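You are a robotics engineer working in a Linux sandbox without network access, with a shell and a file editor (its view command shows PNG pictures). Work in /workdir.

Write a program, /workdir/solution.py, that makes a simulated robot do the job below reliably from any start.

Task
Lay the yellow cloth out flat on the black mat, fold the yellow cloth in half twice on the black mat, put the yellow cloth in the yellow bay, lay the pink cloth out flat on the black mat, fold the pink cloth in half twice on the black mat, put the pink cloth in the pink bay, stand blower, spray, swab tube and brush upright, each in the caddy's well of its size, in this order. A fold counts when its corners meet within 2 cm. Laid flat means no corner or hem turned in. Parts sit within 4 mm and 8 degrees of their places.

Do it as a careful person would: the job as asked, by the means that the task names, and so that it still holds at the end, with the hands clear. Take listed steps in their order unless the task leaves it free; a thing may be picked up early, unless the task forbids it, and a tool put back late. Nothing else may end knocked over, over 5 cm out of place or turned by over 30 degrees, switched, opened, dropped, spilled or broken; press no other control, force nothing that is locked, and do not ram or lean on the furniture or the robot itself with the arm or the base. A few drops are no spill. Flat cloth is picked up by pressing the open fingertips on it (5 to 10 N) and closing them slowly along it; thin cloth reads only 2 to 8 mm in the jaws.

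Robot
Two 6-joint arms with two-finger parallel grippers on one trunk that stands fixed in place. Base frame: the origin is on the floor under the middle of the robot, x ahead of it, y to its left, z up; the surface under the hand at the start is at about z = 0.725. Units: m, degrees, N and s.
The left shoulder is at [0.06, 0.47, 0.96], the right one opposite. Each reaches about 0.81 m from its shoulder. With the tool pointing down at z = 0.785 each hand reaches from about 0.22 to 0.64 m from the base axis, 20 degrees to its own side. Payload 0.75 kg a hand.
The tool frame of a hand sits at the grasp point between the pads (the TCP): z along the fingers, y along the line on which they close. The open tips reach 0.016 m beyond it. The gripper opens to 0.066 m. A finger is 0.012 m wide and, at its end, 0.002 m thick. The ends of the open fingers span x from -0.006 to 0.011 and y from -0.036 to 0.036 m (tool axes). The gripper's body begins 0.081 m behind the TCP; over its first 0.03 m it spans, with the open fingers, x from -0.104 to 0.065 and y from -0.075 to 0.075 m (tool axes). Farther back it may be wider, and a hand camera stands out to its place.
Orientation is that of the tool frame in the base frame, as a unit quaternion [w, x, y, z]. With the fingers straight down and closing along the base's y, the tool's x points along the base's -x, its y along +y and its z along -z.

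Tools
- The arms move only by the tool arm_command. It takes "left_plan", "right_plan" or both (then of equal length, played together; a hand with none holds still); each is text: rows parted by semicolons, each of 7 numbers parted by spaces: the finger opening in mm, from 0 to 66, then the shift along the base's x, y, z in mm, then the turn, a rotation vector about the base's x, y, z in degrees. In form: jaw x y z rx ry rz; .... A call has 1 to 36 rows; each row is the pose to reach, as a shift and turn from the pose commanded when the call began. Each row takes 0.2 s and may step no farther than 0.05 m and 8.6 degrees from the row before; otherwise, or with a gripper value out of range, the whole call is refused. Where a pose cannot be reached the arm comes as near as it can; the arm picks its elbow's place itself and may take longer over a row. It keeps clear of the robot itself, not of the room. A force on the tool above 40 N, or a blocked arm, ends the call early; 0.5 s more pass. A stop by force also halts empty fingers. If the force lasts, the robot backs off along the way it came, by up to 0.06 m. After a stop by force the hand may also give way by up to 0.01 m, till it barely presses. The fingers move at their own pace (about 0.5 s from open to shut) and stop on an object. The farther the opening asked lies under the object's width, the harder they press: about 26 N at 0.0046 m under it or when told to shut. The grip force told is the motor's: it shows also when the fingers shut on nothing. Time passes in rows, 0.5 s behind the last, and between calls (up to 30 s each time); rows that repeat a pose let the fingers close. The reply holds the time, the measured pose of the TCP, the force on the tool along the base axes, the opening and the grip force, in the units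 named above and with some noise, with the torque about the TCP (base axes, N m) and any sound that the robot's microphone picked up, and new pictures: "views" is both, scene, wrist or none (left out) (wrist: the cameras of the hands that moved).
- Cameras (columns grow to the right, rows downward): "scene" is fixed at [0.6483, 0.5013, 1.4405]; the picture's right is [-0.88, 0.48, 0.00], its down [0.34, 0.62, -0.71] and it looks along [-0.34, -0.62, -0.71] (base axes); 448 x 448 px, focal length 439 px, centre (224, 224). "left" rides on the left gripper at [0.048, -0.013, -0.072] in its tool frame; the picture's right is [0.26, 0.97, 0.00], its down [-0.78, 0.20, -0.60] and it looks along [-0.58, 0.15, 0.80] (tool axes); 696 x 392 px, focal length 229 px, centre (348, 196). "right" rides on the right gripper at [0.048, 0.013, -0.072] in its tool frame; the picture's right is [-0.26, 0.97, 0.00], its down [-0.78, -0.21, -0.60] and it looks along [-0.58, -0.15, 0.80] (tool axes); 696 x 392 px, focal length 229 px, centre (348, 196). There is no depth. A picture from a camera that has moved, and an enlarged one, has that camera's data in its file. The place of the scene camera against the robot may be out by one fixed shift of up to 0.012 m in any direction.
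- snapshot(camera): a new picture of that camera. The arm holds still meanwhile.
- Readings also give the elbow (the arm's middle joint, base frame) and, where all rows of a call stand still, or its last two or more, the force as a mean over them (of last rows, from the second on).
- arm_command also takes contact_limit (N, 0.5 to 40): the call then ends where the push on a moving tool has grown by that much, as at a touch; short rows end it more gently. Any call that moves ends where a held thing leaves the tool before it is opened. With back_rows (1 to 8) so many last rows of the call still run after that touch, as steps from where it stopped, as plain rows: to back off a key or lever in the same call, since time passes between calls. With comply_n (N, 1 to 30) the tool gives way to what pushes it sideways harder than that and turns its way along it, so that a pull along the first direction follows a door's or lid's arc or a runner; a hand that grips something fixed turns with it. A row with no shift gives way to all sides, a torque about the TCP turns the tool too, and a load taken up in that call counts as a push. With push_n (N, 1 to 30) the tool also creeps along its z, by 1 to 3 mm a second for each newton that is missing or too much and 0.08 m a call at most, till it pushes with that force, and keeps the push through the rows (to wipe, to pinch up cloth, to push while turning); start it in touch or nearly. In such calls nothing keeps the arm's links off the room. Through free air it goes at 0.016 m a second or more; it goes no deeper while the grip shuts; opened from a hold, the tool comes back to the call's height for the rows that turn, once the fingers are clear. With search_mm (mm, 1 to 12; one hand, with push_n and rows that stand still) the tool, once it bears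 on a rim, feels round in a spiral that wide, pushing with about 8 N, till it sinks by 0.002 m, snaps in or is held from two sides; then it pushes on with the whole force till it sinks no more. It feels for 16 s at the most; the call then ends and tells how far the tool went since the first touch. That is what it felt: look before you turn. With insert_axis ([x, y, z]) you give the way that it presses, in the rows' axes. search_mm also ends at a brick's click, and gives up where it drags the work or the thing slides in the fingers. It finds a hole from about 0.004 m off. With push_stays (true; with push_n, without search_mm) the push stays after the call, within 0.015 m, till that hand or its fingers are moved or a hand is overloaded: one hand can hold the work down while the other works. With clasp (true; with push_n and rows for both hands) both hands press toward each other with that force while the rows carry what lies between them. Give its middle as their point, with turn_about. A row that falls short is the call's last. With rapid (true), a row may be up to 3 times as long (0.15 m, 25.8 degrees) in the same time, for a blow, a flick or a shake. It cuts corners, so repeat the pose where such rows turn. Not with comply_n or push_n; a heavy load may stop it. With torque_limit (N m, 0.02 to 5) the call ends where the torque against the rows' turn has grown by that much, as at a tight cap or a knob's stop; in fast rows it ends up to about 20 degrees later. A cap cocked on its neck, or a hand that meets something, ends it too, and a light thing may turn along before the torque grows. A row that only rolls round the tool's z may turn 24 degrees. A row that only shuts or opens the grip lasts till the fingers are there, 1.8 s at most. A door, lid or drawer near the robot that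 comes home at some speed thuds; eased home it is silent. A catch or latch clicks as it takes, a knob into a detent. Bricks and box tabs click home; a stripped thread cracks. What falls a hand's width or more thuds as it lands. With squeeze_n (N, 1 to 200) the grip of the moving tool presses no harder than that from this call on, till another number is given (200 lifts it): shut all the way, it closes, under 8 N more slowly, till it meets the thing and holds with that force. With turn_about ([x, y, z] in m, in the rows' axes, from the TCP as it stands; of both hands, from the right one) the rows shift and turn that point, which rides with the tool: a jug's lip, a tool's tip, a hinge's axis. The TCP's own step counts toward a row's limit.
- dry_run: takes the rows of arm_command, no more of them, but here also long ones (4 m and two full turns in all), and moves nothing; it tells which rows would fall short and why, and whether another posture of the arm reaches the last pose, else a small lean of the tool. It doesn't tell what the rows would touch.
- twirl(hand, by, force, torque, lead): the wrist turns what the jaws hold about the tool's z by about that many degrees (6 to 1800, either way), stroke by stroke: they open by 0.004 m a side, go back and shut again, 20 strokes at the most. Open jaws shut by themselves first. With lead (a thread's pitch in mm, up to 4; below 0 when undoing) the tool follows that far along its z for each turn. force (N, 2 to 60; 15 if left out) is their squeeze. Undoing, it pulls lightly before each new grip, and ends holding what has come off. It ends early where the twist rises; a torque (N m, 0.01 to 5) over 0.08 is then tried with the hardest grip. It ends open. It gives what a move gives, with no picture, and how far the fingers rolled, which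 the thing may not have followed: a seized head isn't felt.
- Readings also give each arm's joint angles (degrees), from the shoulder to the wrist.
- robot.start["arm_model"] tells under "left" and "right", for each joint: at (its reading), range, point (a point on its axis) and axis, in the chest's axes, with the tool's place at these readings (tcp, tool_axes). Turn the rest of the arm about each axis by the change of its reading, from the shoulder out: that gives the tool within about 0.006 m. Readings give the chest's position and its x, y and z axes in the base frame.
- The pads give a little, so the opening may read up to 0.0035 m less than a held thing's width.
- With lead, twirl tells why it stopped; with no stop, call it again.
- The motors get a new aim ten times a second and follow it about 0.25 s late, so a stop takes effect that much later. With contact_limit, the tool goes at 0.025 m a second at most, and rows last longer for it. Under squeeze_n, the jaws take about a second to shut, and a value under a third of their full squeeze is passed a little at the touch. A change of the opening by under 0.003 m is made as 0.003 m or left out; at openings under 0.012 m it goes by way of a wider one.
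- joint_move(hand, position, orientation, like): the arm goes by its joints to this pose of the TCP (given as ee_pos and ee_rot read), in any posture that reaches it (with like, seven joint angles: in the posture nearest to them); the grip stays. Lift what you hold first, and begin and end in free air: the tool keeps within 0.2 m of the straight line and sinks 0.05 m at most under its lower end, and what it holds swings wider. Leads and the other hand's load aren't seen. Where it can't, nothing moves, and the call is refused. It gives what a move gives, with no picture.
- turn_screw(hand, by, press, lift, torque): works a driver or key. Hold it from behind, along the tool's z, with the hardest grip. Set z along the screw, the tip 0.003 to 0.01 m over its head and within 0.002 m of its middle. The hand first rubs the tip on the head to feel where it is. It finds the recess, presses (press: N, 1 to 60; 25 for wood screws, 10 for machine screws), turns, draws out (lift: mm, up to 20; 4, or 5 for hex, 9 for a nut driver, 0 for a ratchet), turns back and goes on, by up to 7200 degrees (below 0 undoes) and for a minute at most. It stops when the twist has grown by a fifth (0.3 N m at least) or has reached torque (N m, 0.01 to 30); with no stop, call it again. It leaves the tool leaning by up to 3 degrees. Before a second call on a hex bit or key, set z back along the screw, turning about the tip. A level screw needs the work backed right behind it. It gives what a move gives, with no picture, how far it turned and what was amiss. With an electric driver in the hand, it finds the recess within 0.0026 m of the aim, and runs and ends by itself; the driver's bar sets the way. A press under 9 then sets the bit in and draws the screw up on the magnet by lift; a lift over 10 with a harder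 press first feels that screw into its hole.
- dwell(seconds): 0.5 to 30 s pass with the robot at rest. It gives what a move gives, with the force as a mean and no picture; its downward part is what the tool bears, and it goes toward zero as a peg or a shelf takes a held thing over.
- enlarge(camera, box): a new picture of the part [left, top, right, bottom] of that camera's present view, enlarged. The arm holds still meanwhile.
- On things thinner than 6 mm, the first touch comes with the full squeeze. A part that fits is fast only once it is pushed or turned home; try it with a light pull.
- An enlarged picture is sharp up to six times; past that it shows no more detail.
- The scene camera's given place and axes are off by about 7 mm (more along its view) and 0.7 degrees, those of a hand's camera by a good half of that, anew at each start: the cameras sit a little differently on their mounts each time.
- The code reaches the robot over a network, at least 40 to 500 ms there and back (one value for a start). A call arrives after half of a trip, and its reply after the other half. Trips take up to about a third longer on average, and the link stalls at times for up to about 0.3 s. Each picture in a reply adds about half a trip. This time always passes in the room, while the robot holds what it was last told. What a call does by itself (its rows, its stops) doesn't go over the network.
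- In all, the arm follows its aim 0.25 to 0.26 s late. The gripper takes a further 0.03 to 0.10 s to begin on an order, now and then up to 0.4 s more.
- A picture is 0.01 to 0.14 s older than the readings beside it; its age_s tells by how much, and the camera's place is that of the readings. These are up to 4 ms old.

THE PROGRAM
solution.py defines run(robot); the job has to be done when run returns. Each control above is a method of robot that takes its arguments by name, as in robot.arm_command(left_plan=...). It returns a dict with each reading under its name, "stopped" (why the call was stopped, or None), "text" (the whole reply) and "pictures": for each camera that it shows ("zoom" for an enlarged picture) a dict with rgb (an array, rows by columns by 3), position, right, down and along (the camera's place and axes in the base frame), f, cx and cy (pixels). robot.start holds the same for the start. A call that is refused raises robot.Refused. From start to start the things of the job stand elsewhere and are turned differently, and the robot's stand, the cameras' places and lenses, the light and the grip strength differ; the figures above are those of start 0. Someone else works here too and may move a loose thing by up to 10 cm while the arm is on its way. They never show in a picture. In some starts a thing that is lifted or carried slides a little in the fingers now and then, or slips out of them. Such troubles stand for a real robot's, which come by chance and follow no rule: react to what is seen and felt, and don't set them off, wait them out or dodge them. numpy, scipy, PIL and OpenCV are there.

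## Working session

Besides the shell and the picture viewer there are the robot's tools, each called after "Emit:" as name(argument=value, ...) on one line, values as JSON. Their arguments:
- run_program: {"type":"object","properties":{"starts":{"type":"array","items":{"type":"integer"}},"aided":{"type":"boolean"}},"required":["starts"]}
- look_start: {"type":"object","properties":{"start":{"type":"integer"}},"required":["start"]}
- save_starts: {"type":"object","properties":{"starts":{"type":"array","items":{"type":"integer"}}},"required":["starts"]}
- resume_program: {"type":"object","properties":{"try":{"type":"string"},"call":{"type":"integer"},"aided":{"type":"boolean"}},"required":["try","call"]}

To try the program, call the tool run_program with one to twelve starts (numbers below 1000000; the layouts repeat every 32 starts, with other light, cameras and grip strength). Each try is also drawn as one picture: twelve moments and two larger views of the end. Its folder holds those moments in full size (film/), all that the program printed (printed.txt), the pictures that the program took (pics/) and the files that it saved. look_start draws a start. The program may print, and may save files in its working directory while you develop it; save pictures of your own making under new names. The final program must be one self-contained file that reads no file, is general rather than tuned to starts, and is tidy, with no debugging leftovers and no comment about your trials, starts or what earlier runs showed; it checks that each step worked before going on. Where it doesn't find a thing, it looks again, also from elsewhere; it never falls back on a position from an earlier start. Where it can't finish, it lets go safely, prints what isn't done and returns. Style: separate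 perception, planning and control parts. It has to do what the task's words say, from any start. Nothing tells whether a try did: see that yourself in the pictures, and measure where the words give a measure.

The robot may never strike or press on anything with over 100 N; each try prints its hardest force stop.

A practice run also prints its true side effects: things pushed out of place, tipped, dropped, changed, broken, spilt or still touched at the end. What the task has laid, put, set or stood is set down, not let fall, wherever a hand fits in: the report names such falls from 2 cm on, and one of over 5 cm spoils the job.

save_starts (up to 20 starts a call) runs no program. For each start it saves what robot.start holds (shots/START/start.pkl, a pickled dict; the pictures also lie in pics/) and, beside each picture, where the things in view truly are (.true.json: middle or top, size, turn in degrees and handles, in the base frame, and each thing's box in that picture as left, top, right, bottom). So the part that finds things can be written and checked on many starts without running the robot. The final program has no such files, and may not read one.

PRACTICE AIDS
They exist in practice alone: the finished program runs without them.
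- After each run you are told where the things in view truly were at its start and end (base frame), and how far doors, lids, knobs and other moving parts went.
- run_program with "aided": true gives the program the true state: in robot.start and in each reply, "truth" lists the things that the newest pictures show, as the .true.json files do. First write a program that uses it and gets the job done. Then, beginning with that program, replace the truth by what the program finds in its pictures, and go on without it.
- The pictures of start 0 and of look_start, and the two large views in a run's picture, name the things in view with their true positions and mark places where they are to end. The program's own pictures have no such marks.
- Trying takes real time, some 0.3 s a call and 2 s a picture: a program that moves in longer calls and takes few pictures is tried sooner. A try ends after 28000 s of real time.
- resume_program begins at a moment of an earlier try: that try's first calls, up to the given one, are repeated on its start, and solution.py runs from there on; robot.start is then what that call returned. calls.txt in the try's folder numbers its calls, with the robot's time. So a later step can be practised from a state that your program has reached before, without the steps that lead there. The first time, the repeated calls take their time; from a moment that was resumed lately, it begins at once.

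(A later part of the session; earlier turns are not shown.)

Emit:
run_program(starts=[1300,1301,1302,1303,1304,1305,1306,1307,1308,1309,1310,1311], aided=true)

```text
start 1300: the program ran to its end; ended at 490 s after 267 calls; force stops 0; side effects: none; picture: runs/088_start1300/film.png
truly, at the start (base frame, m): yellow cloth middle [0.483, 0.14, 0.74], its own corners [[0.381, 0.099, 0.726], [0.451, 0.147, 0.726], [0.557, 0.076, 0.727], [0.478, 0.23, 0.727]], 29% lying open; black mat top [0.45, -0.1, 0.727], turned -90.0 degrees; yellow bay top [0.396, -0.37, 0.729], turned -90.0 degrees; pink cloth middle [0.42, 0.263, 0.741], its own corners [[0.429, 0.337, 0.726], [0.504, 0.282, 0.726], [0.403, 0.32, 0.729], [0.329, 0.294, 0.726]], 27% lying open; pink bay top [0.564, -0.37, 0.729], turned -90.0 degrees; air blower middle [0.332, -0.515, 0.777], turned -90.0 degrees; screen spray middle [0.4, -0.566, 0.777], turned -149.0 degrees; swab tube middle [0.315, -0.573, 0.764], turned 38.0 degrees; dusting brush middle [0.615, -0.562, 0.769], turned -103.0 degrees; cleaning caddy middle [0.48, -0.396, 0.739], turned -90.0 degrees
truly, at the end (base frame, m): yellow cloth middle [0.433, -0.087, 0.73], its own corners [[0.312, -0.22, 0.729], [0.559, -0.193, 0.737], [0.543, 0.045, 0.73], [0.31, 0.036, 0.728]], 93% lying open; black mat top [0.45, -0.1, 0.727], turned -90.0 degrees; yellow bay top [0.396, -0.37, 0.729], turned -90.0 degrees; pink cloth middle [0.42, 0.263, 0.741], its own corners [[0.429, 0.337, 0.726], [0.504, 0.282, 0.726], [0.403, 0.32, 0.729], [0.329, 0.294, 0.726]], 27% lying open; pink bay top [0.564, -0.37, 0.729], turned -90.0 degrees; air blower middle [0.332, -0.515, 0.777], turned -90.0 degrees; screen spray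 middle [0.4, -0.566, 0.777], turned -149.0 degrees; swab tube middle [0.315, -0.573, 0.764], turned 38.0 degrees; dusting brush middle [0.615, -0.562, 0.769], turned -103.0 degrees; cleaning caddy middle [0.48, -0.396, 0.739], turned -90.0 degrees; boot stick middle [0.52, 0.458, 0.753], turned -90.0 degrees; cooling fan middle [0.562, 0.461, 0.763], turned -90.0 degrees; memory module middle [0.484, 0.459, 0.748], turned -90.0 degrees; card rack middle [0.54, 0.5, 0.738], turned -90.0 degrees; array drive middle [0.365, 0.473, 0.783], turned -90.0 degrees; dust filter middle [0.6, 0.5, 0.761], turned -90.0 degrees

start 1301: the program ran to its end; ended at 509 s after 312 calls; force stops 0; side effects: none; picture: runs/088_start1301/film.png
truly, at the start (base frame, m): yellow cloth middle [0.433, 0.09, 0.74], its own corners [[0.331, 0.049, 0.726], [0.401, 0.097, 0.726], [0.507, 0.026, 0.727], [0.428, 0.18, 0.727]], 29% lying open; black mat top [0.4, -0.15, 0.727], turned -90.0 degrees; yellow bay top [0.346, -0.42, 0.729], turned -90.0 degrees; pink cloth middle [0.37, 0.214, 0.741], its own corners [[0.379, 0.287, 0.726], [0.454, 0.232, 0.726], [0.353, 0.27, 0.729], [0.279, 0.244, 0.726]], 27% lying open; pink bay top [0.514, -0.42, 0.729], turned -90.0 degrees; air blower middle [0.339, -0.609, 0.777], turned -25.0 degrees; screen spray middle [0.419, -0.604, 0.777], turned -114.0 degrees; swab tube middle [0.274, -0.607, 0.764], turned -178.0 degrees; dusting brush middle [0.547, -0.617, 0.769], turned -76.0 degrees; cleaning caddy middle [0.43, -0.445, 0.739], turned -90.0 degrees
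truly, at the end (base frame, m): yellow cloth middle [0.469, -0.119, 0.73], its own corners [[0.528, -0.245, 0.733], [0.554, -0.232, 0.728], [0.515, 0.013, 0.74], [0.51, 0.007, 0.73]], 52% lying open; black mat top [0.4, -0.15, 0.727], turned -90.0 degrees; yellow bay top [0.346, -0.42, 0.729], turned -90.0 degrees; pink cloth middle [0.37, 0.214, 0.74], its own corners [[0.379, 0.287, 0.726], [0.456, 0.232, 0.726], [0.352, 0.268, 0.73], [0.279, 0.244, 0.726]], 27% lying open; pink bay top [0.514, -0.42, 0.729], turned -90.0 degrees; air blower middle [0.339, -0.609, 0.777], turned -25.0 degrees; screen spray middle [0.419, -0.604, 0.777], turned -114.0 degrees; swab tube middle [0.274, -0.607, 0.764], turned -178.0 degrees; dusting brush middle [0.547, -0.617, 0.769], turned -76.0 degrees; cleaning caddy middle [0.43, -0.445, 0.739], turned -90.0 degrees

start 1302: the program ran to its end; ended at 497 s after 299 calls; force stops 0; side effects: none; picture: runs/088_start1302/film.png
truly, at the start (base frame, m): yellow cloth middle [0.483, 0.14, 0.74], its own corners [[0.381, 0.099, 0.726], [0.451, 0.147, 0.726], [0.557, 0.076, 0.727], [0.478, 0.23, 0.727]], 29% lying open; black mat top [0.45, -0.1, 0.727], turned -90.0 degrees; yellow bay top [0.396, -0.37, 0.729], turned -90.0 degrees; pink cloth middle [0.42, 0.264, 0.741], its own corners [[0.429, 0.337, 0.726], [0.504, 0.282, 0.726], [0.403, 0.32, 0.729], [0.329, 0.294, 0.726]], 27% lying open; pink bay top [0.564, -0.37, 0.729], turned -90.0 degrees; air blower middle [0.361, -0.557, 0.777], turned -25.0 degrees; screen spray middle [0.619, -0.565, 0.777], turned 17.0 degrees; swab tube middle [0.445, -0.58, 0.764], turned 89.0 degrees; dusting brush middle [0.495, -0.547, 0.769], turned -111.0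 degrees; cleaning caddy middle [0.48, -0.395, 0.739], turned -90.0 degrees
truly, at the end (base frame, m): yellow cloth middle [0.508, -0.065, 0.731], its own corners [[0.564, -0.209, 0.741], [0.377, -0.144, 0.73], [0.478, 0.088, 0.726], [0.464, 0.018, 0.731]], 63% lying open; black mat top [0.45, -0.1, 0.727], turned -90.0 degrees; yellow bay top [0.396, -0.37, 0.729], turned -90.0 degrees; pink cloth middle [0.42, 0.264, 0.741], its own corners [[0.429, 0.337, 0.726], [0.504, 0.282, 0.726], [0.402, 0.32, 0.729], [0.329, 0.294, 0.726]], 27% lying open; air blower middle [0.361, -0.557, 0.777], turned -25.0 degrees; screen spray middle [0.619, -0.565, 0.777], turned 17.0 degrees; dusting brush middle [0.495, -0.547, 0.769], turned -111.0 degrees; cleaning caddy middle [0.48, -0.395, 0.739], turned -90.0 degrees; card rack middle [0.54, 0.5, 0.738], turned -90.0 degrees

start 1303: the program ran to its end; ended at 498 s after 285 calls; force stops 0; side effects: none; picture: runs/088_start1303/film.png
truly, at the start (base frame, m): yellow cloth middle [0.483, 0.14, 0.74], its own corners [[0.381, 0.099, 0.726], [0.451, 0.147, 0.726], [0.557, 0.076, 0.727], [0.478, 0.23, 0.727]], 29% lying open; black mat top [0.45, -0.1, 0.727], turned -90.0 degrees; yellow bay top [0.396, -0.37, 0.729], turned -90.0 degrees; pink cloth middle [0.42, 0.263, 0.741], its own corners [[0.429, 0.337, 0.726], [0.504, 0.282, 0.726], [0.403, 0.32, 0.729], [0.329, 0.294, 0.726]], 27% lying open; pink bay top [0.564, -0.37, 0.729], turned -90.0 degrees; air blower middle [0.317, -0.555, 0.777], turned -20.0 degrees; screen spray middle [0.398, -0.578, 0.777], turned 0.0 degrees; swab tube middle [0.464, -0.599, 0.764], turned -38.0 degrees; dusting brush middle [0.542, -0.559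, 0.769], turned -81.0 degrees; cleaning caddy middle [0.48, -0.396, 0.739], turned -90.0 degrees
truly, at the end (base frame, m): yellow cloth middle [0.582, -0.018, 0.736], its own corners [[0.615, 0.077, 0.752], [0.483, -0.058, 0.736], [0.485, -0.041, 0.737], [0.618, 0.093, 0.726]], 27% lying open; black mat top [0.45, -0.1, 0.727], turned -90.0 degrees; yellow bay top [0.396, -0.37, 0.729], turned -90.0 degrees; pink cloth middle [0.42, 0.263, 0.741], its own corners [[0.429, 0.337, 0.726], [0.508, 0.281, 0.726], [0.404, 0.32, 0.729], [0.329, 0.294, 0.726]], 27% lying open; pink bay top [0.564, -0.37, 0.729], turned -90.0 degrees; air blower middle [0.317, -0.555, 0.777], turned -20.0 degrees; screen spray middle [0.398, -0.578, 0.777], turned 0.0 degrees; swab tube middle [0.464, -0.599, 0.764], turned -38.0 degrees; dusting brush middle [0.542, -0.559, 0.769], turned -81.0 degrees; cleaning caddy middle [0.48, -0.396, 0.739], turned -90.0 degrees; boot stick middle [0.52, 0.458, 0.753], turned -90.0 degrees; memory module middle [0.484, 0.459, 0.748], turned -90.0 degrees; card rack middle [0.54, 0.5, 0.738], turned -90.0 degrees; controller card middle [0.518, 0.538, 0.76], turned -90.0 degrees; array drive middle [0.365, 0.473, 0.783], turned -90.0 degrees; array drive middle [0.365, 0.501, 0.783], turned -90.0 degrees

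start 1304: the program ran to its end; ended at 509 s after 241 calls; force stops 0; side effects: none; picture: runs/088_start1304/film.png
truly, at the start (base frame, m): yellow cloth middle [0.483, 0.14, 0.74], its own corners [[0.381, 0.099, 0.726], [0.451, 0.147, 0.726], [0.557, 0.076, 0.727], [0.478, 0.23, 0.727]], 29% lying open; black mat top [0.45, -0.1, 0.727], turned -90.0 degrees; yellow bay top [0.396, -0.37, 0.729], turned -90.0 degrees; pink cloth middle [0.42, 0.263, 0.741], its own corners [[0.429, 0.337, 0.726], [0.504, 0.282, 0.726], [0.403, 0.32, 0.729], [0.329, 0.294, 0.726]], 27% lying open; pink bay top [0.564, -0.37, 0.729], turned -90.0 degrees; air blower middle [0.734, -0.514, 0.777], turned 102.0 degrees; screen spray middle [0.416, -0.557, 0.777], turned -119.0 degrees; swab tube middle [0.325, -0.594, 0.764], turned -63.0 degrees; dusting brush middle [0.556, -0.551, 0.769], turned -80.0 degrees; cleaning caddy middle [0.48, -0.396, 0.739], turned -90.0 degrees
truly, at the end (base frame, m): yellow cloth middle [0.439, -0.075, 0.729], its own corners [[0.319, 0.056, 0.731], [0.312, -0.196, 0.737], [0.56, -0.204, 0.739], [0.555, 0.043, 0.743]], 97% lying open; black mat top [0.45, -0.1, 0.727], turned -90.0 degrees; yellow bay top [0.396, -0.37, 0.729], turned -90.0 degrees; pink cloth middle [0.42, 0.263, 0.741], its own corners [[0.429, 0.337, 0.726], [0.507, 0.281, 0.726], [0.403, 0.32, 0.729], [0.328, 0.292, 0.726]], 27% lying open; pink bay top [0.564, -0.37, 0.729], turned -90.0 degrees; air blower middle [0.734, -0.514, 0.777], turned 102.0 degrees; screen spray middle [0.416, -0.557, 0.777], turned -119.0 degrees; swab tube middle [0.325, -0.594, 0.764], turned -63.0 degrees; dusting brush middle [0.556, -0.551, 0.769], turned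 -80.0 degrees; cleaning caddy middle [0.48, -0.396, 0.739], turned -90.0 degrees; boot stick middle [0.52, 0.458, 0.753], turned -90.0 degrees; cooling fan middle [0.562, 0.461, 0.763], turned -90.0 degrees; memory module middle [0.484, 0.459, 0.748], turned -90.0 degrees

start 1305: the program ran to its end; ended at 493 s after 283 calls; force stops 0; side effects: none; picture: runs/088_start1305/film.png
truly, at the start (base frame, m): yellow cloth middle [0.433, 0.09, 0.74], its own corners [[0.331, 0.049, 0.726], [0.401, 0.097, 0.726], [0.507, 0.026, 0.727], [0.428, 0.18, 0.727]], 29% lying open; black mat top [0.4, -0.15, 0.727], turned -90.0 degrees; yellow bay top [0.346, -0.42, 0.729], turned -90.0 degrees; pink cloth middle [0.37, 0.214, 0.741], its own corners [[0.379, 0.287, 0.726], [0.454, 0.232, 0.726], [0.353, 0.27, 0.729], [0.279, 0.244, 0.726]], 27% lying open; pink bay top [0.514, -0.42, 0.729], turned -90.0 degrees; air blower middle [0.379, -0.613, 0.777], turned -175.0 degrees; screen spray middle [0.282, -0.6, 0.777], turned -171.0 degrees; swab tube middle [0.545, -0.667, 0.764], turned -171.0 degrees; dusting brush middle [0.53, -0.607, 0.769], turned -101.0 degrees
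truly, at the end (base frame, m): yellow cloth middle [0.407, -0.094, 0.73], its own corners [[0.527, -0.221, 0.73], [0.507, -0.041, 0.73], [0.292, -0.023, 0.731], [0.275, -0.207, 0.728]], 84% lying open; black mat top [0.4, -0.15, 0.727], turned -90.0 degrees; yellow bay top [0.346, -0.42, 0.729], turned -90.0 degrees; pink cloth middle [0.371, 0.215, 0.74], its own corners [[0.379, 0.288, 0.726], [0.459, 0.232, 0.726], [0.351, 0.271, 0.729], [0.279, 0.244, 0.726]], 27% lying open; pink bay top [0.514, -0.42, 0.729], turned -90.0 degrees; air blower middle [0.379, -0.613, 0.777], turned -175.0 degrees; screen spray middle [0.282, -0.6, 0.777], turned -171.0 degrees; swab tube middle [0.545, -0.667, 0.764], turned -171.0 degrees; dusting brush middle [0.53, -0.607, 0.769], turned -101.0 degrees; cleaning caddy middle [0.43, -0.445, 0.739], turned -90.0 degrees

start 1306: the program ran to its end; ended at 509 s after 310 calls; force stops 0; side effects: none; picture: runs/088_start1306/film.png
truly, at the start (base frame, m): yellow cloth middle [0.433, 0.14, 0.74], its own corners [[0.331, 0.099, 0.726], [0.401, 0.147, 0.726], [0.507, 0.076, 0.727], [0.428, 0.23, 0.727]], 29% lying open; black mat top [0.4, -0.1, 0.727], turned -90.0 degrees; yellow bay top [0.346, -0.37, 0.729], turned -90.0 degrees; pink cloth middle [0.37, 0.263, 0.741], its own corners [[0.379, 0.337, 0.726], [0.454, 0.282, 0.726], [0.353, 0.32, 0.729], [0.279, 0.294, 0.726]], 27% lying open; pink bay top [0.514, -0.37, 0.729], turned -90.0 degrees; air blower middle [0.312, -0.579, 0.777], turned 167.0 degrees; screen spray middle [0.654, -0.439, 0.777], turned 162.0 degrees; swab tube middle [0.257, -0.563, 0.764], turned -165.0 degrees; dusting brush middle [0.362, -0.581, 0.769], turned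 -86.0 degrees; cleaning caddy middle [0.43, -0.396, 0.739], turned -90.0 degrees
truly, at the end (base frame, m): yellow cloth middle [0.397, -0.081, 0.729], its own corners [[0.273, -0.213, 0.728], [0.271, 0.042, 0.728], [0.519, 0.045, 0.737], [0.524, -0.199, 0.738]], 96% lying open; black mat top [0.4, -0.1, 0.727], turned -90.0 degrees; yellow bay top [0.346, -0.37, 0.729], turned -90.0 degrees; pink cloth middle [0.37, 0.263, 0.741], its own corners [[0.379, 0.337, 0.726], [0.454, 0.282, 0.726], [0.353, 0.32, 0.729], [0.279, 0.294, 0.726]], 27% lying open; pink bay top [0.514, -0.37, 0.729], turned -90.0 degrees; air blower middle [0.312, -0.579, 0.777], turned 167.0 degrees; screen spray middle [0.654, -0.439, 0.777], turned 162.0 degrees; swab tube middle [0.257, -0.563, 0.764], turned -165.0 degrees; dusting brush middle [0.362, -0.581, 0.769], turned -86.0 degrees; cleaning caddy middle [0.43, -0.396, 0.739], turned -90.0 degrees; boot stick middle [0.47, 0.458, 0.753], turned -90.0 degrees; cooling fan middle [0.512, 0.461, 0.763], turned -90.0 degrees; dust filter middle [0.55, 0.5, 0.761], turned -90.0 degrees; card rack middle [0.49, 0.5, 0.738], turned -90.0 degrees; array drive middle [0.315, 0.473, 0.783], turned -90.0 degrees; cooling fan middle [0.512, 0.539, 0.763], turned -90.0 degrees

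start 1307: the program ran to its end; ended at 485 s after 273 calls; force stops 0; side effects: none; picture: runs/088_start1307/film.png
truly, at the start (base frame, m): yellow cloth middle [0.483, 0.14, 0.74], its own corners [[0.381, 0.099, 0.726], [0.451, 0.147, 0.726], [0.557, 0.076, 0.727], [0.478, 0.23, 0.727]], 29% lying open; black mat top [0.45, -0.1, 0.727], turned -90.0 degrees; yellow bay top [0.396, -0.37, 0.729], turned -90.0 degrees; pink cloth middle [0.42, 0.263, 0.741], its own corners [[0.429, 0.337, 0.726], [0.504, 0.282, 0.726], [0.403, 0.32, 0.729], [0.329, 0.294, 0.726]], 27% lying open; pink bay top [0.564, -0.37, 0.729], turned -90.0 degrees; air blower middle [0.349, -0.538, 0.777], turned -106.0 degrees; screen spray middle [0.615, -0.543, 0.777], turned -96.0 degrees; swab tube middle [0.438, -0.6, 0.764], turned 103.0 degrees; dusting brush middle [0.531, -0.583, 0.769], turned -92.0 degrees; cleaning caddy middle [0.48, -0.396, 0.739], turned -90.0 degrees
truly, at the end (base frame, m): yellow cloth middle [0.422, -0.079, 0.73], its own corners [[0.3, -0.202, 0.735], [0.302, 0.045, 0.728], [0.544, 0.047, 0.742], [0.546, -0.202, 0.73]], 95% lying open; black mat top [0.45, -0.1, 0.727], turned -90.0 degrees; yellow bay top [0.396, -0.37, 0.729], turned -90.0 degrees; pink cloth middle [0.42, 0.263, 0.741], its own corners [[0.429, 0.337, 0.726], [0.504, 0.282, 0.726], [0.403, 0.32, 0.729], [0.329, 0.294, 0.726]], 27% lying open; pink bay top [0.564, -0.37, 0.729], turned -90.0 degrees; air blower middle [0.349, -0.538, 0.777], turned -106.0 degrees; screen spray middle [0.615, -0.543, 0.777], turned -96.0 degrees; swab tube middle [0.438, -0.6, 0.764], turned 103.0 degrees; dusting brush middle [0.531, -0.583, 0.769], turned -92.0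 degrees; drive rack middle [0.365, 0.515, 0.74], turned -90.0 degrees; cleaning caddy middle [0.48, -0.396, 0.739], turned -90.0 degrees

start 1308: the program ran to its end; ended at 492 s after 256 calls; force stops 0; side effects: none; picture: runs/088_start1308/film.png
truly, at the start (base frame, m): yellow cloth middle [0.483, 0.14, 0.74], its own corners [[0.381, 0.099, 0.726], [0.451, 0.147, 0.726], [0.557, 0.076, 0.727], [0.478, 0.23, 0.727]], 29% lying open; black mat top [0.45, -0.1, 0.727], turned -90.0 degrees; yellow bay top [0.396, -0.37, 0.729], turned -90.0 degrees; pink cloth middle [0.42, 0.263, 0.741], its own corners [[0.429, 0.337, 0.726], [0.504, 0.282, 0.726], [0.403, 0.32, 0.729], [0.329, 0.294, 0.726]], 27% lying open; pink bay top [0.564, -0.37, 0.729], turned -90.0 degrees; air blower middle [0.356, -0.563, 0.777], turned -53.0 degrees; screen spray middle [0.431, -0.568, 0.777], turned -119.0 degrees; swab tube middle [0.59, -0.553, 0.764], turned 88.0 degrees; dusting brush middle [0.652, -0.55, 0.769], turned -124.0 degrees; cleaning caddy middle [0.48, -0.396, 0.739], turned -90.0 degrees; array drive middle [0.365, 0.473, 0.783], turned -90.0 degrees
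truly, at the end (base frame, m): yellow cloth middle [0.595, -0.007, 0.74], its own corners [[0.535, -0.079, 0.729], [0.554, -0.049, 0.737], [0.496, -0.017, 0.728], [0.631, 0.127, 0.755]], 28% lying open; black mat top [0.45, -0.1, 0.727], turned -90.0 degrees; yellow bay top [0.396, -0.37, 0.729], turned -90.0 degrees; pink cloth middle [0.42, 0.263, 0.741], its own corners [[0.429, 0.337, 0.726], [0.504, 0.282, 0.726], [0.403, 0.32, 0.729], [0.329, 0.294, 0.726]], 27% lying open; air blower middle [0.356, -0.563, 0.777], turned -53.0 degrees; screen spray middle [0.431, -0.568, 0.777], turned -119.0 degrees; swab tube middle [0.59, -0.553, 0.764], turned 88.0 degrees; dusting brush middle [0.652, -0.55, 0.769], turned -124.0 degrees; cleaning caddy middle [0.48, -0.396, 0.739], turned -90.0 degrees; card rack middle [0.54, 0.5, 0.738], turned -90.0 degrees

start 1309: the program ran to its end; ended at 529 s after 269 calls; force stops 0; side effects: none; picture: runs/088_start1309/film.png
truly, at the start (base frame, m): yellow cloth middle [0.433, 0.09, 0.74], its own corners [[0.331, 0.049, 0.726], [0.401, 0.097, 0.726], [0.507, 0.026, 0.727], [0.428, 0.18, 0.727]], 29% lying open; black mat top [0.4, -0.15, 0.727], turned -90.0 degrees; yellow bay top [0.346, -0.42, 0.729], turned -90.0 degrees; pink cloth middle [0.37, 0.214, 0.741], its own corners [[0.379, 0.287, 0.726], [0.454, 0.232, 0.726], [0.353, 0.27, 0.729], [0.279, 0.244, 0.726]], 27% lying open; pink bay top [0.514, -0.42, 0.729], turned -90.0 degrees; air blower middle [0.282, -0.565, 0.777], turned -90.0 degrees; screen spray middle [0.383, -0.631, 0.777], turned 98.0 degrees; swab tube middle [0.304, -0.614, 0.764], turned -79.0 degrees; dusting brush middle [0.564, -0.601, 0.769], turned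 -81.0 degrees; cleaning caddy middle [0.43, -0.445, 0.739], turned -90.0 degrees
truly, at the end (base frame, m): yellow cloth middle [0.383, -0.129, 0.73], its own corners [[0.502, -0.256, 0.739], [0.269, -0.252, 0.728], [0.256, -0.001, 0.728], [0.507, -0.005, 0.728]], 97% lying open; black mat top [0.4, -0.15, 0.727], turned -90.0 degrees; yellow bay top [0.346, -0.42, 0.729], turned -90.0 degrees; pink cloth middle [0.37, 0.214, 0.741], its own corners [[0.379, 0.287, 0.726], [0.454, 0.232, 0.726], [0.353, 0.27, 0.729], [0.279, 0.244, 0.726]], 27% lying open; pink bay top [0.514, -0.42, 0.729], turned -90.0 degrees; air blower middle [0.282, -0.565, 0.777], turned -90.0 degrees; screen spray middle [0.383, -0.631, 0.777], turned 98.0 degrees; swab tube middle [0.304, -0.614, 0.764], turned -79.0 degrees; dusting brush middle [0.564, -0.601, 0.769], turned -81.0 degrees; drive rack middle [0.315, 0.465, 0.74], turned -90.0 degrees; cleaning caddy middle [0.43, -0.445, 0.739], turned -90.0 degrees; card rack middle [0.49, 0.45, 0.738], turned -90.0 degrees

start 1310: the program ran to its end; ended at 513 s after 255 calls; force stops 0; side effects: none; picture: runs/088_start1310/film.png
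truly, at the start (base frame, m): yellow cloth middle [0.483, 0.14, 0.74], its own corners [[0.381, 0.099, 0.726], [0.451, 0.147, 0.726], [0.557, 0.076, 0.727], [0.478, 0.23, 0.727]], 29% lying open; black mat top [0.45, -0.1, 0.727], turned -90.0 degrees; yellow bay top [0.396, -0.37, 0.729], turned -90.0 degrees; pink cloth middle [0.42, 0.263, 0.741], its own corners [[0.429, 0.337, 0.726], [0.504, 0.282, 0.726], [0.403, 0.32, 0.729], [0.329, 0.294, 0.726]], 27% lying open; pink bay top [0.564, -0.37, 0.729], turned -90.0 degrees; air blower middle [0.474, -0.567, 0.777], turned -111.0 degrees; screen spray middle [0.364, -0.559, 0.777], turned 29.0 degrees; swab tube middle [0.632, -0.584, 0.764], turned -65.0 degrees; dusting brush middle [0.577, -0.544, 0.769], turned -125.0 degrees; cleaning caddy middle [0.48, -0.396, 0.739], turned -90.0 degrees
truly, at the end (base frame, m): yellow cloth middle [0.509, -0.009, 0.734], its own corners [[0.569, 0.044, 0.74], [0.573, 0.047, 0.74], [0.576, 0.05, 0.732], [0.566, 0.049, 0.728]], 26% lying open; black mat top [0.45, -0.1, 0.727], turned -90.0 degrees; yellow bay top [0.396, -0.37, 0.729], turned -90.0 degrees; pink cloth middle [0.42, 0.263, 0.741], its own corners [[0.429, 0.337, 0.726], [0.505, 0.282, 0.726], [0.403, 0.32, 0.729], [0.329, 0.294, 0.726]], 27% lying open; pink bay top [0.564, -0.37, 0.729], turned -90.0 degrees; air blower middle [0.474, -0.567, 0.777], turned -111.0 degrees; screen spray middle [0.364, -0.559, 0.777], turned 29.0 degrees; swab tube middle [0.632, -0.584, 0.764], turned -65.0 degrees; dusting brush middle [0.577, -0.544, 0.769], turned -125.0 degrees; cleaning caddy middle [0.48, -0.396, 0.739], turned -90.0 degrees

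start 1311: the program ran to its end; ended at 483 s after 261 calls; force stops 0; side effects: none; picture: runs/088_start1311/film.png
truly, at the start (base frame, m): yellow cloth middle [0.483, 0.14, 0.74], its own corners [[0.381, 0.099, 0.726], [0.451, 0.147, 0.726], [0.557, 0.076, 0.727], [0.478, 0.23, 0.727]], 29% lying open; black mat top [0.45, -0.1, 0.727], turned -90.0 degrees; yellow bay top [0.396, -0.37, 0.729], turned -90.0 degrees; pink cloth middle [0.42, 0.264, 0.741], its own corners [[0.429, 0.337, 0.726], [0.504, 0.282, 0.726], [0.403, 0.32, 0.729], [0.329, 0.294, 0.726]], 27% lying open; pink bay top [0.564, -0.37, 0.729], turned -90.0 degrees; air blower middle [0.473, -0.577, 0.777], turned 167.0 degrees; screen spray middle [0.382, -0.57, 0.777], turned 168.0 degrees; swab tube middle [0.698, -0.529, 0.764], turned 138.0 degrees; dusting brush middle [0.583, -0.534, 0.769], turned -87.0 degrees
truly, at the end (base frame, m): yellow cloth middle [0.564, -0.003, 0.733], its own corners [[0.598, -0.128, 0.746], [0.595, 0.088, 0.727], [0.441, 0.107, 0.726], [0.513, -0.125, 0.736]], 60% lying open; black mat top [0.45, -0.1, 0.727], turned -90.0 degrees; yellow bay top [0.396, -0.37, 0.729], turned -90.0 degrees; pink cloth middle [0.42, 0.264, 0.741], its own corners [[0.429, 0.337, 0.726], [0.504, 0.282, 0.726], [0.403, 0.32, 0.729], [0.329, 0.294, 0.726]], 27% lying open; pink bay top [0.564, -0.37, 0.729], turned -90.0 degrees; air blower middle [0.473, -0.577, 0.777], turned 167.0 degrees; screen spray middle [0.382, -0.57, 0.777], turned 168.0 degrees; swab tube middle [0.698, -0.529, 0.764], turned 138.0 degrees; dusting brush middle [0.583, -0.534, 0.769], turned -87.0 degrees; cleaning caddy middle [0.48, -0.395, 0.739], turned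 -90.0 degrees; cooling fan middle [0.562, 0.461, 0.763], turned -90.0 degrees; memory module middle [0.484, 0.459, 0.748], turned -90.0 degrees; card rack middle [0.54, 0.5, 0.738], turned -90.0 degrees; controller card middle [0.518, 0.538, 0.76], turned -90.0 degrees; array drive middle [0.365, 0.473, 0.783], turned -90.0 degrees; array drive middle [0.365, 0.501, 0.783], turned -90.0 degrees
```

```bash
cd /workdir; python3 dev/tr.py 088; grep -h "moved\|strip \[" runs/088*/dbg.txt | cut -c1-150
```

```text
1300  46:y28>R(2.2,3.2) 72:y51>Rmiss 86:y51>R(2.4,2.2) 108:y30>R(2.2,4.1) 131:y59>R(2.6,2.7) 151:y62>Hmiss 164:y57>R(2.0,1.9) 184:y80>H(1.9,2.4)Out 208:y96i=8>FOLD1(0.7,2.4)miss 221:y94i0/17,1/10,1/10 246:y98i=20>H(1.7,2.0)Out UNFINISHED
1301  44:y28>R(3.0,2.5)!left 70:y38>R(2.7,1.8) 92:y49>Rmiss!reach 109:y50>Rmiss 122:y47>R(3.0,3.0)!left 145:y62>R(2.7,2.0) 164:y69>H(2.0,2.5)Out 191:y90i0/32,0/15,1/20,1/18,1/17 227:y95i=8>FOLD1(1.8,1.5) 249:y51[[5,5,9],[-18,-7,9]]>L0.44 269:y52[[5,5,9],[-20,-9,10]]>L0.17 290:y52[[5,6,10],[-24,-12,6]]>L0.22 UNFINISHED
1302  44:y28>D(1.7) 61:y44>H(2.3,2.6)!leftOut 89:y53>R(2.0,2.6) 113:y74>R(2.0,2.0) 130:y76>H(2.3,2.6)Out 154:y98i=6>FOLD1(2.0,2.0) 183:y49[[2,7,13],[-25,8,1]] 185:y49[[2,7,13],[-25,8,1]]>R!left(2.6,2.0) 205:y94>H(2.6,2.3)Out 231:y98i=8>FOLD1(2.6,2.3) 256:y49[[2,-1,13],[12,-9,14]] 258:y49[[2,-1,13],[12,-9,14]]>R(3.3,2.0) 277:y47>H(3.3,2.6)Out UNFINISHED
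1303  44:y28>R(3.4,8.4) 69:y40>R(2.0,2.4) 89:y95>H(9.0,1.6)Out 114:y96i0/11 123:y97i=9>FOLD1(1.6,2.4) 146:y50[[5,-5,4],[25,15,2]]>L0.28 164:y50[[4,-4,5],[24,15,1]] 166:y50[[4,-4,5],[24,15,1]]>R(2.4,1.8) 187:y88>H(2.2,3.2)Out 213:y97i=8>FOLD1(1.8,3.2) 237:y52[[10,4,9],[18,21,13]]>L0.00 REL22/26 268:y28 REL25/25 270:y28 REL25/25>R(3.0,3.6) UNFINISHED
1304  44:y28>R(1.8,3.5) 71:y49>Rmiss 83:y48>R!left(3.2,0.3)miss 97:y47>R!left(2.8,2.4) 114:y28>R(10.1,4.6)!left 137:y33>D(9.1) 154:y38>R(2.4,2.4) 173:y50>R(2.1,3.5) 190:y70>H(2.4,2.8)Out 216:y92i0/14,0/11,0/10 UNFINISHED
1305  44:y28>R(5.0,2.3) 65:y40>R(2.0,2.0) 88:y34>R(0.7,1.7)miss 103:y34>R(3.3,2.3) 127:y28>D(2.0) 140:y42>R(2.6,3.6) 160:y56>H(2.6,2.6)Out 188:y77i1/54,1/12 204:y77i1/48 212:y78i1/44 220:y78=48>H(5.0,2.6)Out 246:y81i1/40,1/36 266:y84i1/37,1/34 UNFINISHED
1306  44:y28>R(5.0,3.7) 68:y45>R(1.9,3.7) 86:y35>R(2.1,3.7) 109:y49>Rmiss 123:y51>R(3.0,2.0) 143:y64>R(7.1,2.7) 165:y70>R(1.9,2.7) 187:y68>R(2.7,2.6) 206:y70>H(1.9,2.6)Out 230:y97i0/13 240:y99i=12>H(2.3,2.0)Out 266:y95i0/11,1/9 285:y97i=13>H(2.6,2.1)Out UNFINISHED
1307  44:y28>R(3.4,6.4)!left 70:y33>R(2.0,2.8) 94:y42>R(1.8,3.2) 115:y73>H(2.2,1.8)Out 143:y97i=7>FOLD1miss 156:y90i1/16,1/16,1/19 184:y95i1/12 194:y96i=8>FOLD1miss 204:y90i0/29,1/12,1/16 227:y95i0/11 237:y97i=7>FOLD1miss 251:y91i1/18,1/13,1/15 UNFINISHED
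1308  44:y28>R(4.7,2.6) 67:y60>H(2.5,1.9)Out 88:y97i0/14 98:y98i=6>FOLD1(1.6,2.6) 127:y49[[-2,0,3],[9,4,10]]>L0.00 REL13/20 156:y27 REL13/13 REL15/16 REL23/25(4.0) 201:y23>R(2.3,3.3) 222:y42>Rmiss 237:y41>R(2.3,3.9) UNFINISHED
1309  44:y28>R(4.3,2.6) 67:y40>R(6.8,3.2) 88:y28>R(2.7,3.1) 112:y45>R!left(2.0,2.6) 132:y56>H(2.6,2.4)Out 156:y95i0/16 165:y97i=12>H(1.7,2.4)Out 191:y95i0/10 203:y96i2/11 216:y97i=14>Hmiss 230:y92i0/22,1/10,0/10,1/11,1/10 UNFINISHED
1310  44:y28>R(4.4,2.4) 65:y37>R(1.5,4.0) 88:y34>R(2.0,2.2) 109:y40>D(1.8) 121:y42>R(3.1,9.2) 143:y56>R(3.1,2.0) 162:y74>H(2.4,2.2)Out 189:y96i0/9 199:y96i=7>FOLD1(2.2,2.6) 229:y48[[-4,9,3],[9,1,6]]>L0.00 REL21/25 UNFINISHED
1311  44:y28>R(4.6,3.8) 65:y42>R(2.9,1.9) 86:y85>H(2.9,2.7)Out 111:y97i0/19 118:y98i0/13 128:y98i=12>FOLD1(1.9,1.6) 157:y50[[-4,-2,4],[8,-5,2]]>L0.17 178:y51[[-4,-3,5],[8,-5,3]]>L0.06 REL143/143 201:y32[[-5,0,4],[2,-6,4]] 203:y32[[-5,0,4],[2,-6,4]]>R(2.6,2.6) 227:y42>R!left(3.4,0.6)miss 241:y44>R(2.6,3.5) UNFINISHED
[249 415s] moved [[8.2, -6.8], [3.8, 1.4]]
[249 415s] strip [128.4, 255.5, 126.4, 260.6] dent bulge blunt skew margin [2.2, 4.4, 4.8, 6.1, 1.1]
[183 298s] moved [[6.9, 0.0], [5.2, -3.6]]
[183 298s] strip [130.5, 251.1, 127.3, 258.4] dent bulge blunt skew margin [2.8, 13.2, 4.2, 1.7, 16.0]
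[256 421s] moved [[8.8, -0.6], [6.4, 0.0]]
[256 421s] strip [131.4, 254.4, 125.9, 259.6] dent bulge blunt skew margin [6.1, 11.6, 3.4, 0.0, 7.3]
[146 252s] moved [[29.9, -4.4], [-3.5, -0.7]]
[146 252s] strip [135.4, 249.0, 126.6, 262.8] dent bulge blunt skew margin [3.8, 8.4, 12.5, 19.2, 3.2]
[237 412s] moved [[10.0, -5.7], [6.6, -3.0]]
[237 412s] strip [136.3, 258.4, 127.7, 263.0] dent bulge blunt skew margin [5.3, 6.4, 9.8, 2.6, -15.6]
[127 242s] moved [[5.6, -0.3], [-3.7, -2.8]]
[127 242s] strip [126.2, 256.3, 132.1, 263.8] dent bulge blunt skew margin [3.0, 3.4, 6.2, 9.1, 6.4]
[229 466s] moved [[-0.7, 1.3], [8.1, -0.3]]
[229 466s] strip [127.5, 248.9, 126.2, 259.8] dent bulge blunt skew margin [6.2, 6.8, 8.7, 0.7, 2.0]
[157 290s] moved [[-0.0, 0.9], [1.2, -0.4]]
[157 290s] strip [132.0, 257.1, 125.0, 262.1] dent bulge blunt skew margin [3.0, 3.3, 4.6, 2.6, -2.8]
```

```bash
cd /workdir; python3 - <<'EOF'
import cv2,numpy as np,glob
fs=sorted(glob.glob('/workdir/runs/088*/d/*_strip.png'))
ims=[]
for f in fs:
    im=cv2.imread(f)[100:300,40:360]; im=np.clip(im*1.3,0,255).astype(np.uint8); im=cv2.resize(im,None,fx=1.3,fy=1.3,interpolation=cv2.INTER_CUBIC); cv2.putText(im,f.split('start')[1][:-10],(4,14),0,0.5,(255,255,255),1); ims.append(im)
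while len(ims)%3: ims.append(ims[0]*0)
cv2.imwrite('/workdir/view/a.png',np.vstack([np.hstack(ims[i:i+3]) for i in range(0,len(ims),3)]))
fs=sorted(glob.glob('/workdir/runs/088*/d/*_lift2.png'))
ims=[]
for f in fs:
    im=cv2.imread(f); im=np.clip(im*1.3,0,255).astype(np.uint8); im=cv2.resize(im,None,fx=.65,fy=.65,interpolation=cv2.INTER_AREA); cv2.putText(im,f.split('start')[1][:-10],(4,14),0,0.5,(255,255,255),1); ims.append(im)
while len(ims)%3: ims.append(ims[0]*0)
cv2.imwrite('/workdir/view/b.png',np.vstack([np.hstack(ims[i:i+3]) for i in range(0,len(ims),3)]))
EOF
for s in 1301 1303 1308 1310 1311 1307; do echo == $s; grep -A9 "fold1 {" runs/088_start$s/dbg.txt | grep "fold1\|pressed\|closing\|shut\|laid\|ironed\|MISS"| cut -c1-200; done | head -70
```

```text
== 1301
[227 378s] fold1 {'left': 'yaw -83 lean 4', 'right': 'yaw 97 lean 13'}
[235 392s] pressed {'left': ([281, -37, 730], [0.6, 0.5, 7.6], 35.5), 'right': ([309, -251, 734], [-3.8, -4.1, 7.2], 36.5)}
[236 394s] closing error {'left': ([-5.9, -1.2, 1.8], [10.9, 1.3, -1.3]), 'right': ([5.8, 1.5, 6.2], [10.9, 1.3, -1.3])}
[236 394s] shut {'left': ([287, -37, 729], [-4.3, 5.1, 8.8], 8.5), 'right': ([326, -247, 733], [-4.1, -1.8, 6.6], 1.8)}
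[240 401s] laid {'left': ([492, -14, 741], [-1.6, 1.1, 0.2], 1.8), 'right': ([517, -218, 743], [3.0, 2.1, -0.9], 1.5)}
[245 407s] pressed {'left': ([460, -24, 732], [-4.0, 5.0, 6.0], 7.5), 'right': ([484, -212, 733], [-3.8, -1.7, 7.6], 7.3)}
[246 410s] ironed {'left': ([493, -18, 734], [0.5, -2.5, 3.5], 65.8), 'right': ([518, -216, 735], [-5.7, -2.1, 9.3], 66.0)}
== 1303
[123 214s] fold1 {'left': 'yaw -93 lean 4', 'right': 'yaw 87 lean 13'}
[130 226s] pressed {'left': ([315, 46, 729], [0.4, -0.2, 8.4], 36.0), 'right': ([315, -167, 733], [-2.0, -3.4, 9.4], 36.0)}
[131 228s] closing error {'left': ([-5.2, -0.4, 1.1], [11.0, -0.6, -1.3]), 'right': ([3.1, 4.8, 4.7], [11.0, -0.6, -1.3])}
[131 228s] shut {'left': ([323, 44, 728], [-5.4, 4.1, 10.8], 1.8), 'right': ([327, -165, 732], [-5.3, -2.5, 9.7], 2.4)}
[135 236s] laid {'left': ([536, 26, 742], [-1.4, 0.2, -1.3], 1.6), 'right': ([524, -177, 743], [2.9, 1.8, -1.6], 2.4)}
[142 244s] pressed {'left': ([506, 17, 732], [0.6, 0.2, 7.4], 7.6), 'right': ([494, -167, 731], [-0.9, -1.9, 5.9], 8.4)}
[143 247s] ironed {'left': ([535, 21, 734], [-5.5, 2.5, 5.2], 66.0), 'right': ([526, -174, 733], [-4.9, -1.5, 9.1], 66.0)}
[213 372s] fold1 {'left': 'yaw -80 lean 4', 'right': 'yaw 100 lean 13'}
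[221 386s] pressed {'left': ([319, -14, 729], [1.1, -2.4, 9.7], 35.8), 'right': ([358, -223, 732], [-0.5, -0.6, 7.6], 36.0)}
[222 387s] closing error {'left': ([-2.7, 0.1, 1.3], [10.8, 1.9, -1.3]), 'right': ([0.3, 0.1, 3.5], [10.8, 1.9, -1.3])}
[222 387s] shut {'left': ([326, -11, 728], [-5.3, 3.5, 9.7], 2.0), 'right': ([368, -221, 730], [-6.6, -2.2, 15.1], 3.4)}
[226 394s] laid {'left': ([531, 25, 743], [0.2, -1.9, 0.2], 1.8), 'right': ([569, -184, 743], [-3.2, -0.8, -0.7], 3.2)}
[233 404s] pressed {'left': ([503, 12, 731], [-0.8, 1.6, 7.8], 7.8), 'right': ([540, -181, 731], [1.2, 0.0, 8.2], 8.2)}
[234 406s] ironed {'left': ([530, 21, 733], [-6.2, 4.1, 6.0], 66.0), 'right': ([571, -180, 733], [-6.3, -3.0, 8.6], 66.0)}
== 1308
[98 189s] fold1 {'left': 'yaw -92 lean 4', 'right': 'yaw 88 lean 13'}
[109 209s] pressed {'left': ([329, 29, 730], [0.4, -0.0, 8.0], 35.9), 'right': ([317, -180, 732], [0.7, -2.5, 11.7], 35.7)}
[110 211s] closing error {'left': ([2.6, -0.8, 3.0], [11.0, -0.5, -1.3]), 'right': ([-0.8, 1.8, 4.2], [11.0, -0.5, -1.3])}
[110 211s] shut {'left': ([340, 31, 730], [-4.4, 4.5, 9.9], 1.6), 'right': ([327, -179, 731], [-8.0, -3.8, 16.9], 3.0)}
[114 220s] laid {'left': ([548, 25, 741], [1.7, -1.8, -1.8], 1.6), 'right': ([535, -190, 741], [4.6, 3.5, -1.1], 2.6)}
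[123 233s] pressed {'left': ([518, 17, 735], [-1.7, 1.6, 6.3], 7.3), 'right': ([505, -180, 730], [-1.2, -1.2, 7.5], 7.2)}
[124 236s] ironed {'left': ([549, 22, 737], [-5.4, 3.6, 5.4], 66.0), 'right': ([535, -188, 732], [-6.2, -1.6, 5.2], 66.0)}
== 1310
[199 408s] fold1 {'left': 'yaw -90 lean 4', 'right': 'yaw 90 lean 13'}
[210 430s] pressed {'left': ([329, 40, 728], [0.7, -0.1, 8.9], 35.9), 'right': ([328, -177, 731], [-1.2, -2.5, 10.0], 35.9)}
[211 432s] closing error {'left': ([-3.1, -3.0, 0.8], [11.0, -0.1, -1.3]), 'right': ([1.1, -1.0, 3.5], [11.0, -0.1, -1.3])}
[211 432s] shut {'left': ([336, 38, 728], [-4.4, 3.6, 9.0], 2.0), 'right': ([339, -177, 731], [-6.8, -3.3, 12.3], 2.6)}
[215 440s] laid {'left': ([544, 25, 742], [5.1, -3.8, -1.9], 2.0), 'right': ([540, -181, 742], [2.6, 1.6, -1.1], 2.6)}
[225 457s] pressed {'left': ([512, 15, 733], [-2.4, 1.2, 7.6], 7.9), 'right': ([510, -173, 730], [-0.7, -1.0, 7.8], 7.3)}
[226 460s] ironed {'left': ([544, 21, 735], [-6.3, 3.3, 6.9], 66.0), 'right': ([538, -178, 732], [-6.3, -2.3, 6.8], 66.0)}
== 1311
[128 239s] fold1 {'left': 'yaw -93 lean 4', 'right': 'yaw 87 lean 13'}
[139 259s] pressed {'left': ([333, 40, 728], [0.1, 0.5, 8.1], 36.0), 'right': ([324, -171, 731], [-1.3, -3.1, 9.5], 36.2)}
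[140 261s] closing error {'left': ([-4.1, -0.5, 1.2], [11.0, -0.5, -1.3]), 'right': ([3.4, 3.3, 3.8], [11.0, -0.5, -1.3])}
[140 261s] shut {'left': ([340, 38, 728], [-4.4, 3.7, 9.3], 2.2), 'right': ([337, -170, 731], [-5.3, -2.0, 9.3], 1.8)}
[144 269s] laid {'left': ([549, 31, 742], [-0.3, 0.4, 0.7], 1.9), 'right': ([540, -184, 743], [5.3, 2.9, -0.8], 1.8)}
[153 281s] pressed {'left': ([521, 23, 735], [-2.4, 1.7, 7.7], 8.2), 'right': ([509, -176, 730], [-0.5, -1.0, 6.0], 7.4)}
[154 284s] ironed {'left': ([552, 30, 737], [-6.1, 3.4, 5.0], 65.9), 'right': ([538, -184, 732], [-5.5, -0.3, 4.8], 65.9)}
== 1307
[143 261s] fold1 {'left': 'yaw -93 lean 4', 'right': 'yaw 87 lean 13'}
[151 276s] pressed {'left': ([318, 26, 729], [0.5, -0.3, 8.7], 36.0), 'right': ([316, -188, 733], [-1.6, -1.6, 9.9], 36.0)}
[152 278s] closing error {'left': ([-4.4, -2.4, 2.1], [11.0, -0.6, -1.3]), 'right': ([3.7, 1.1, 4.4], [11.0, -0.6, -1.3])}
[152 278s] shut {'left': ([325, 23, 729], [-4.8, 2.1, 8.3], 3.6), 'right': ([329, -190, 731], [-1.9, -0.7, 4.8], 0.0)}
[152 278s] MISSED ['right']
[194 347s] fold1 {'left': 'yaw -91 lean 13', 'right': 'yaw 89 lean 12'}
[199 357s] pressed {'left': ([312, 21, 731], [-0.7, 2.8, 7.4], 35.6), 'right': ([322, -186, 735], [-0.5, -1.1, 4.8], 41.8)}
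[200 359s] closing error {'left': ([-0.4, -3.7, 3.7], [11.0, -0.2, -1.3]), 'right': ([3.4, 0.1, 2.7], [3.0, -0.1, -4.4])}
[200 359s] shut {'left': ([322, 20, 731], [-4.9, 4.1, 9.1], 2.8), 'right': ([327, -189, 730], [-3.6, -3.7, 10.3], 0.0)}
[200 359s] MISSED ['right']
[237 422s] fold1 {'left': 'yaw -88 lean 4', 'right': 'yaw 92 lean 13'}
[246 437s] pressed {'left': ([315, 22, 731], [0.6, -0.2, 7.8], 35.6), 'right': ([312, -187, 732], [-1.1, -1.5, 5.6], 35.8)}
[247 439s] closing error {'left': ([-1.7, -4.2, 2.1], [11.0, 0.4, -1.3]), 'right': ([3.1, 3.3, 4.1], [11.0, 0.4, -1.3])}
[247 439s] shut {'left': ([322, 22, 729], [-4.3, 2.5, 6.8], 0.0), 'right': ([326, -185, 731], [-5.3, -2.2, 8.0], 1.8)}
[247 439s] MISSED ['left']
```

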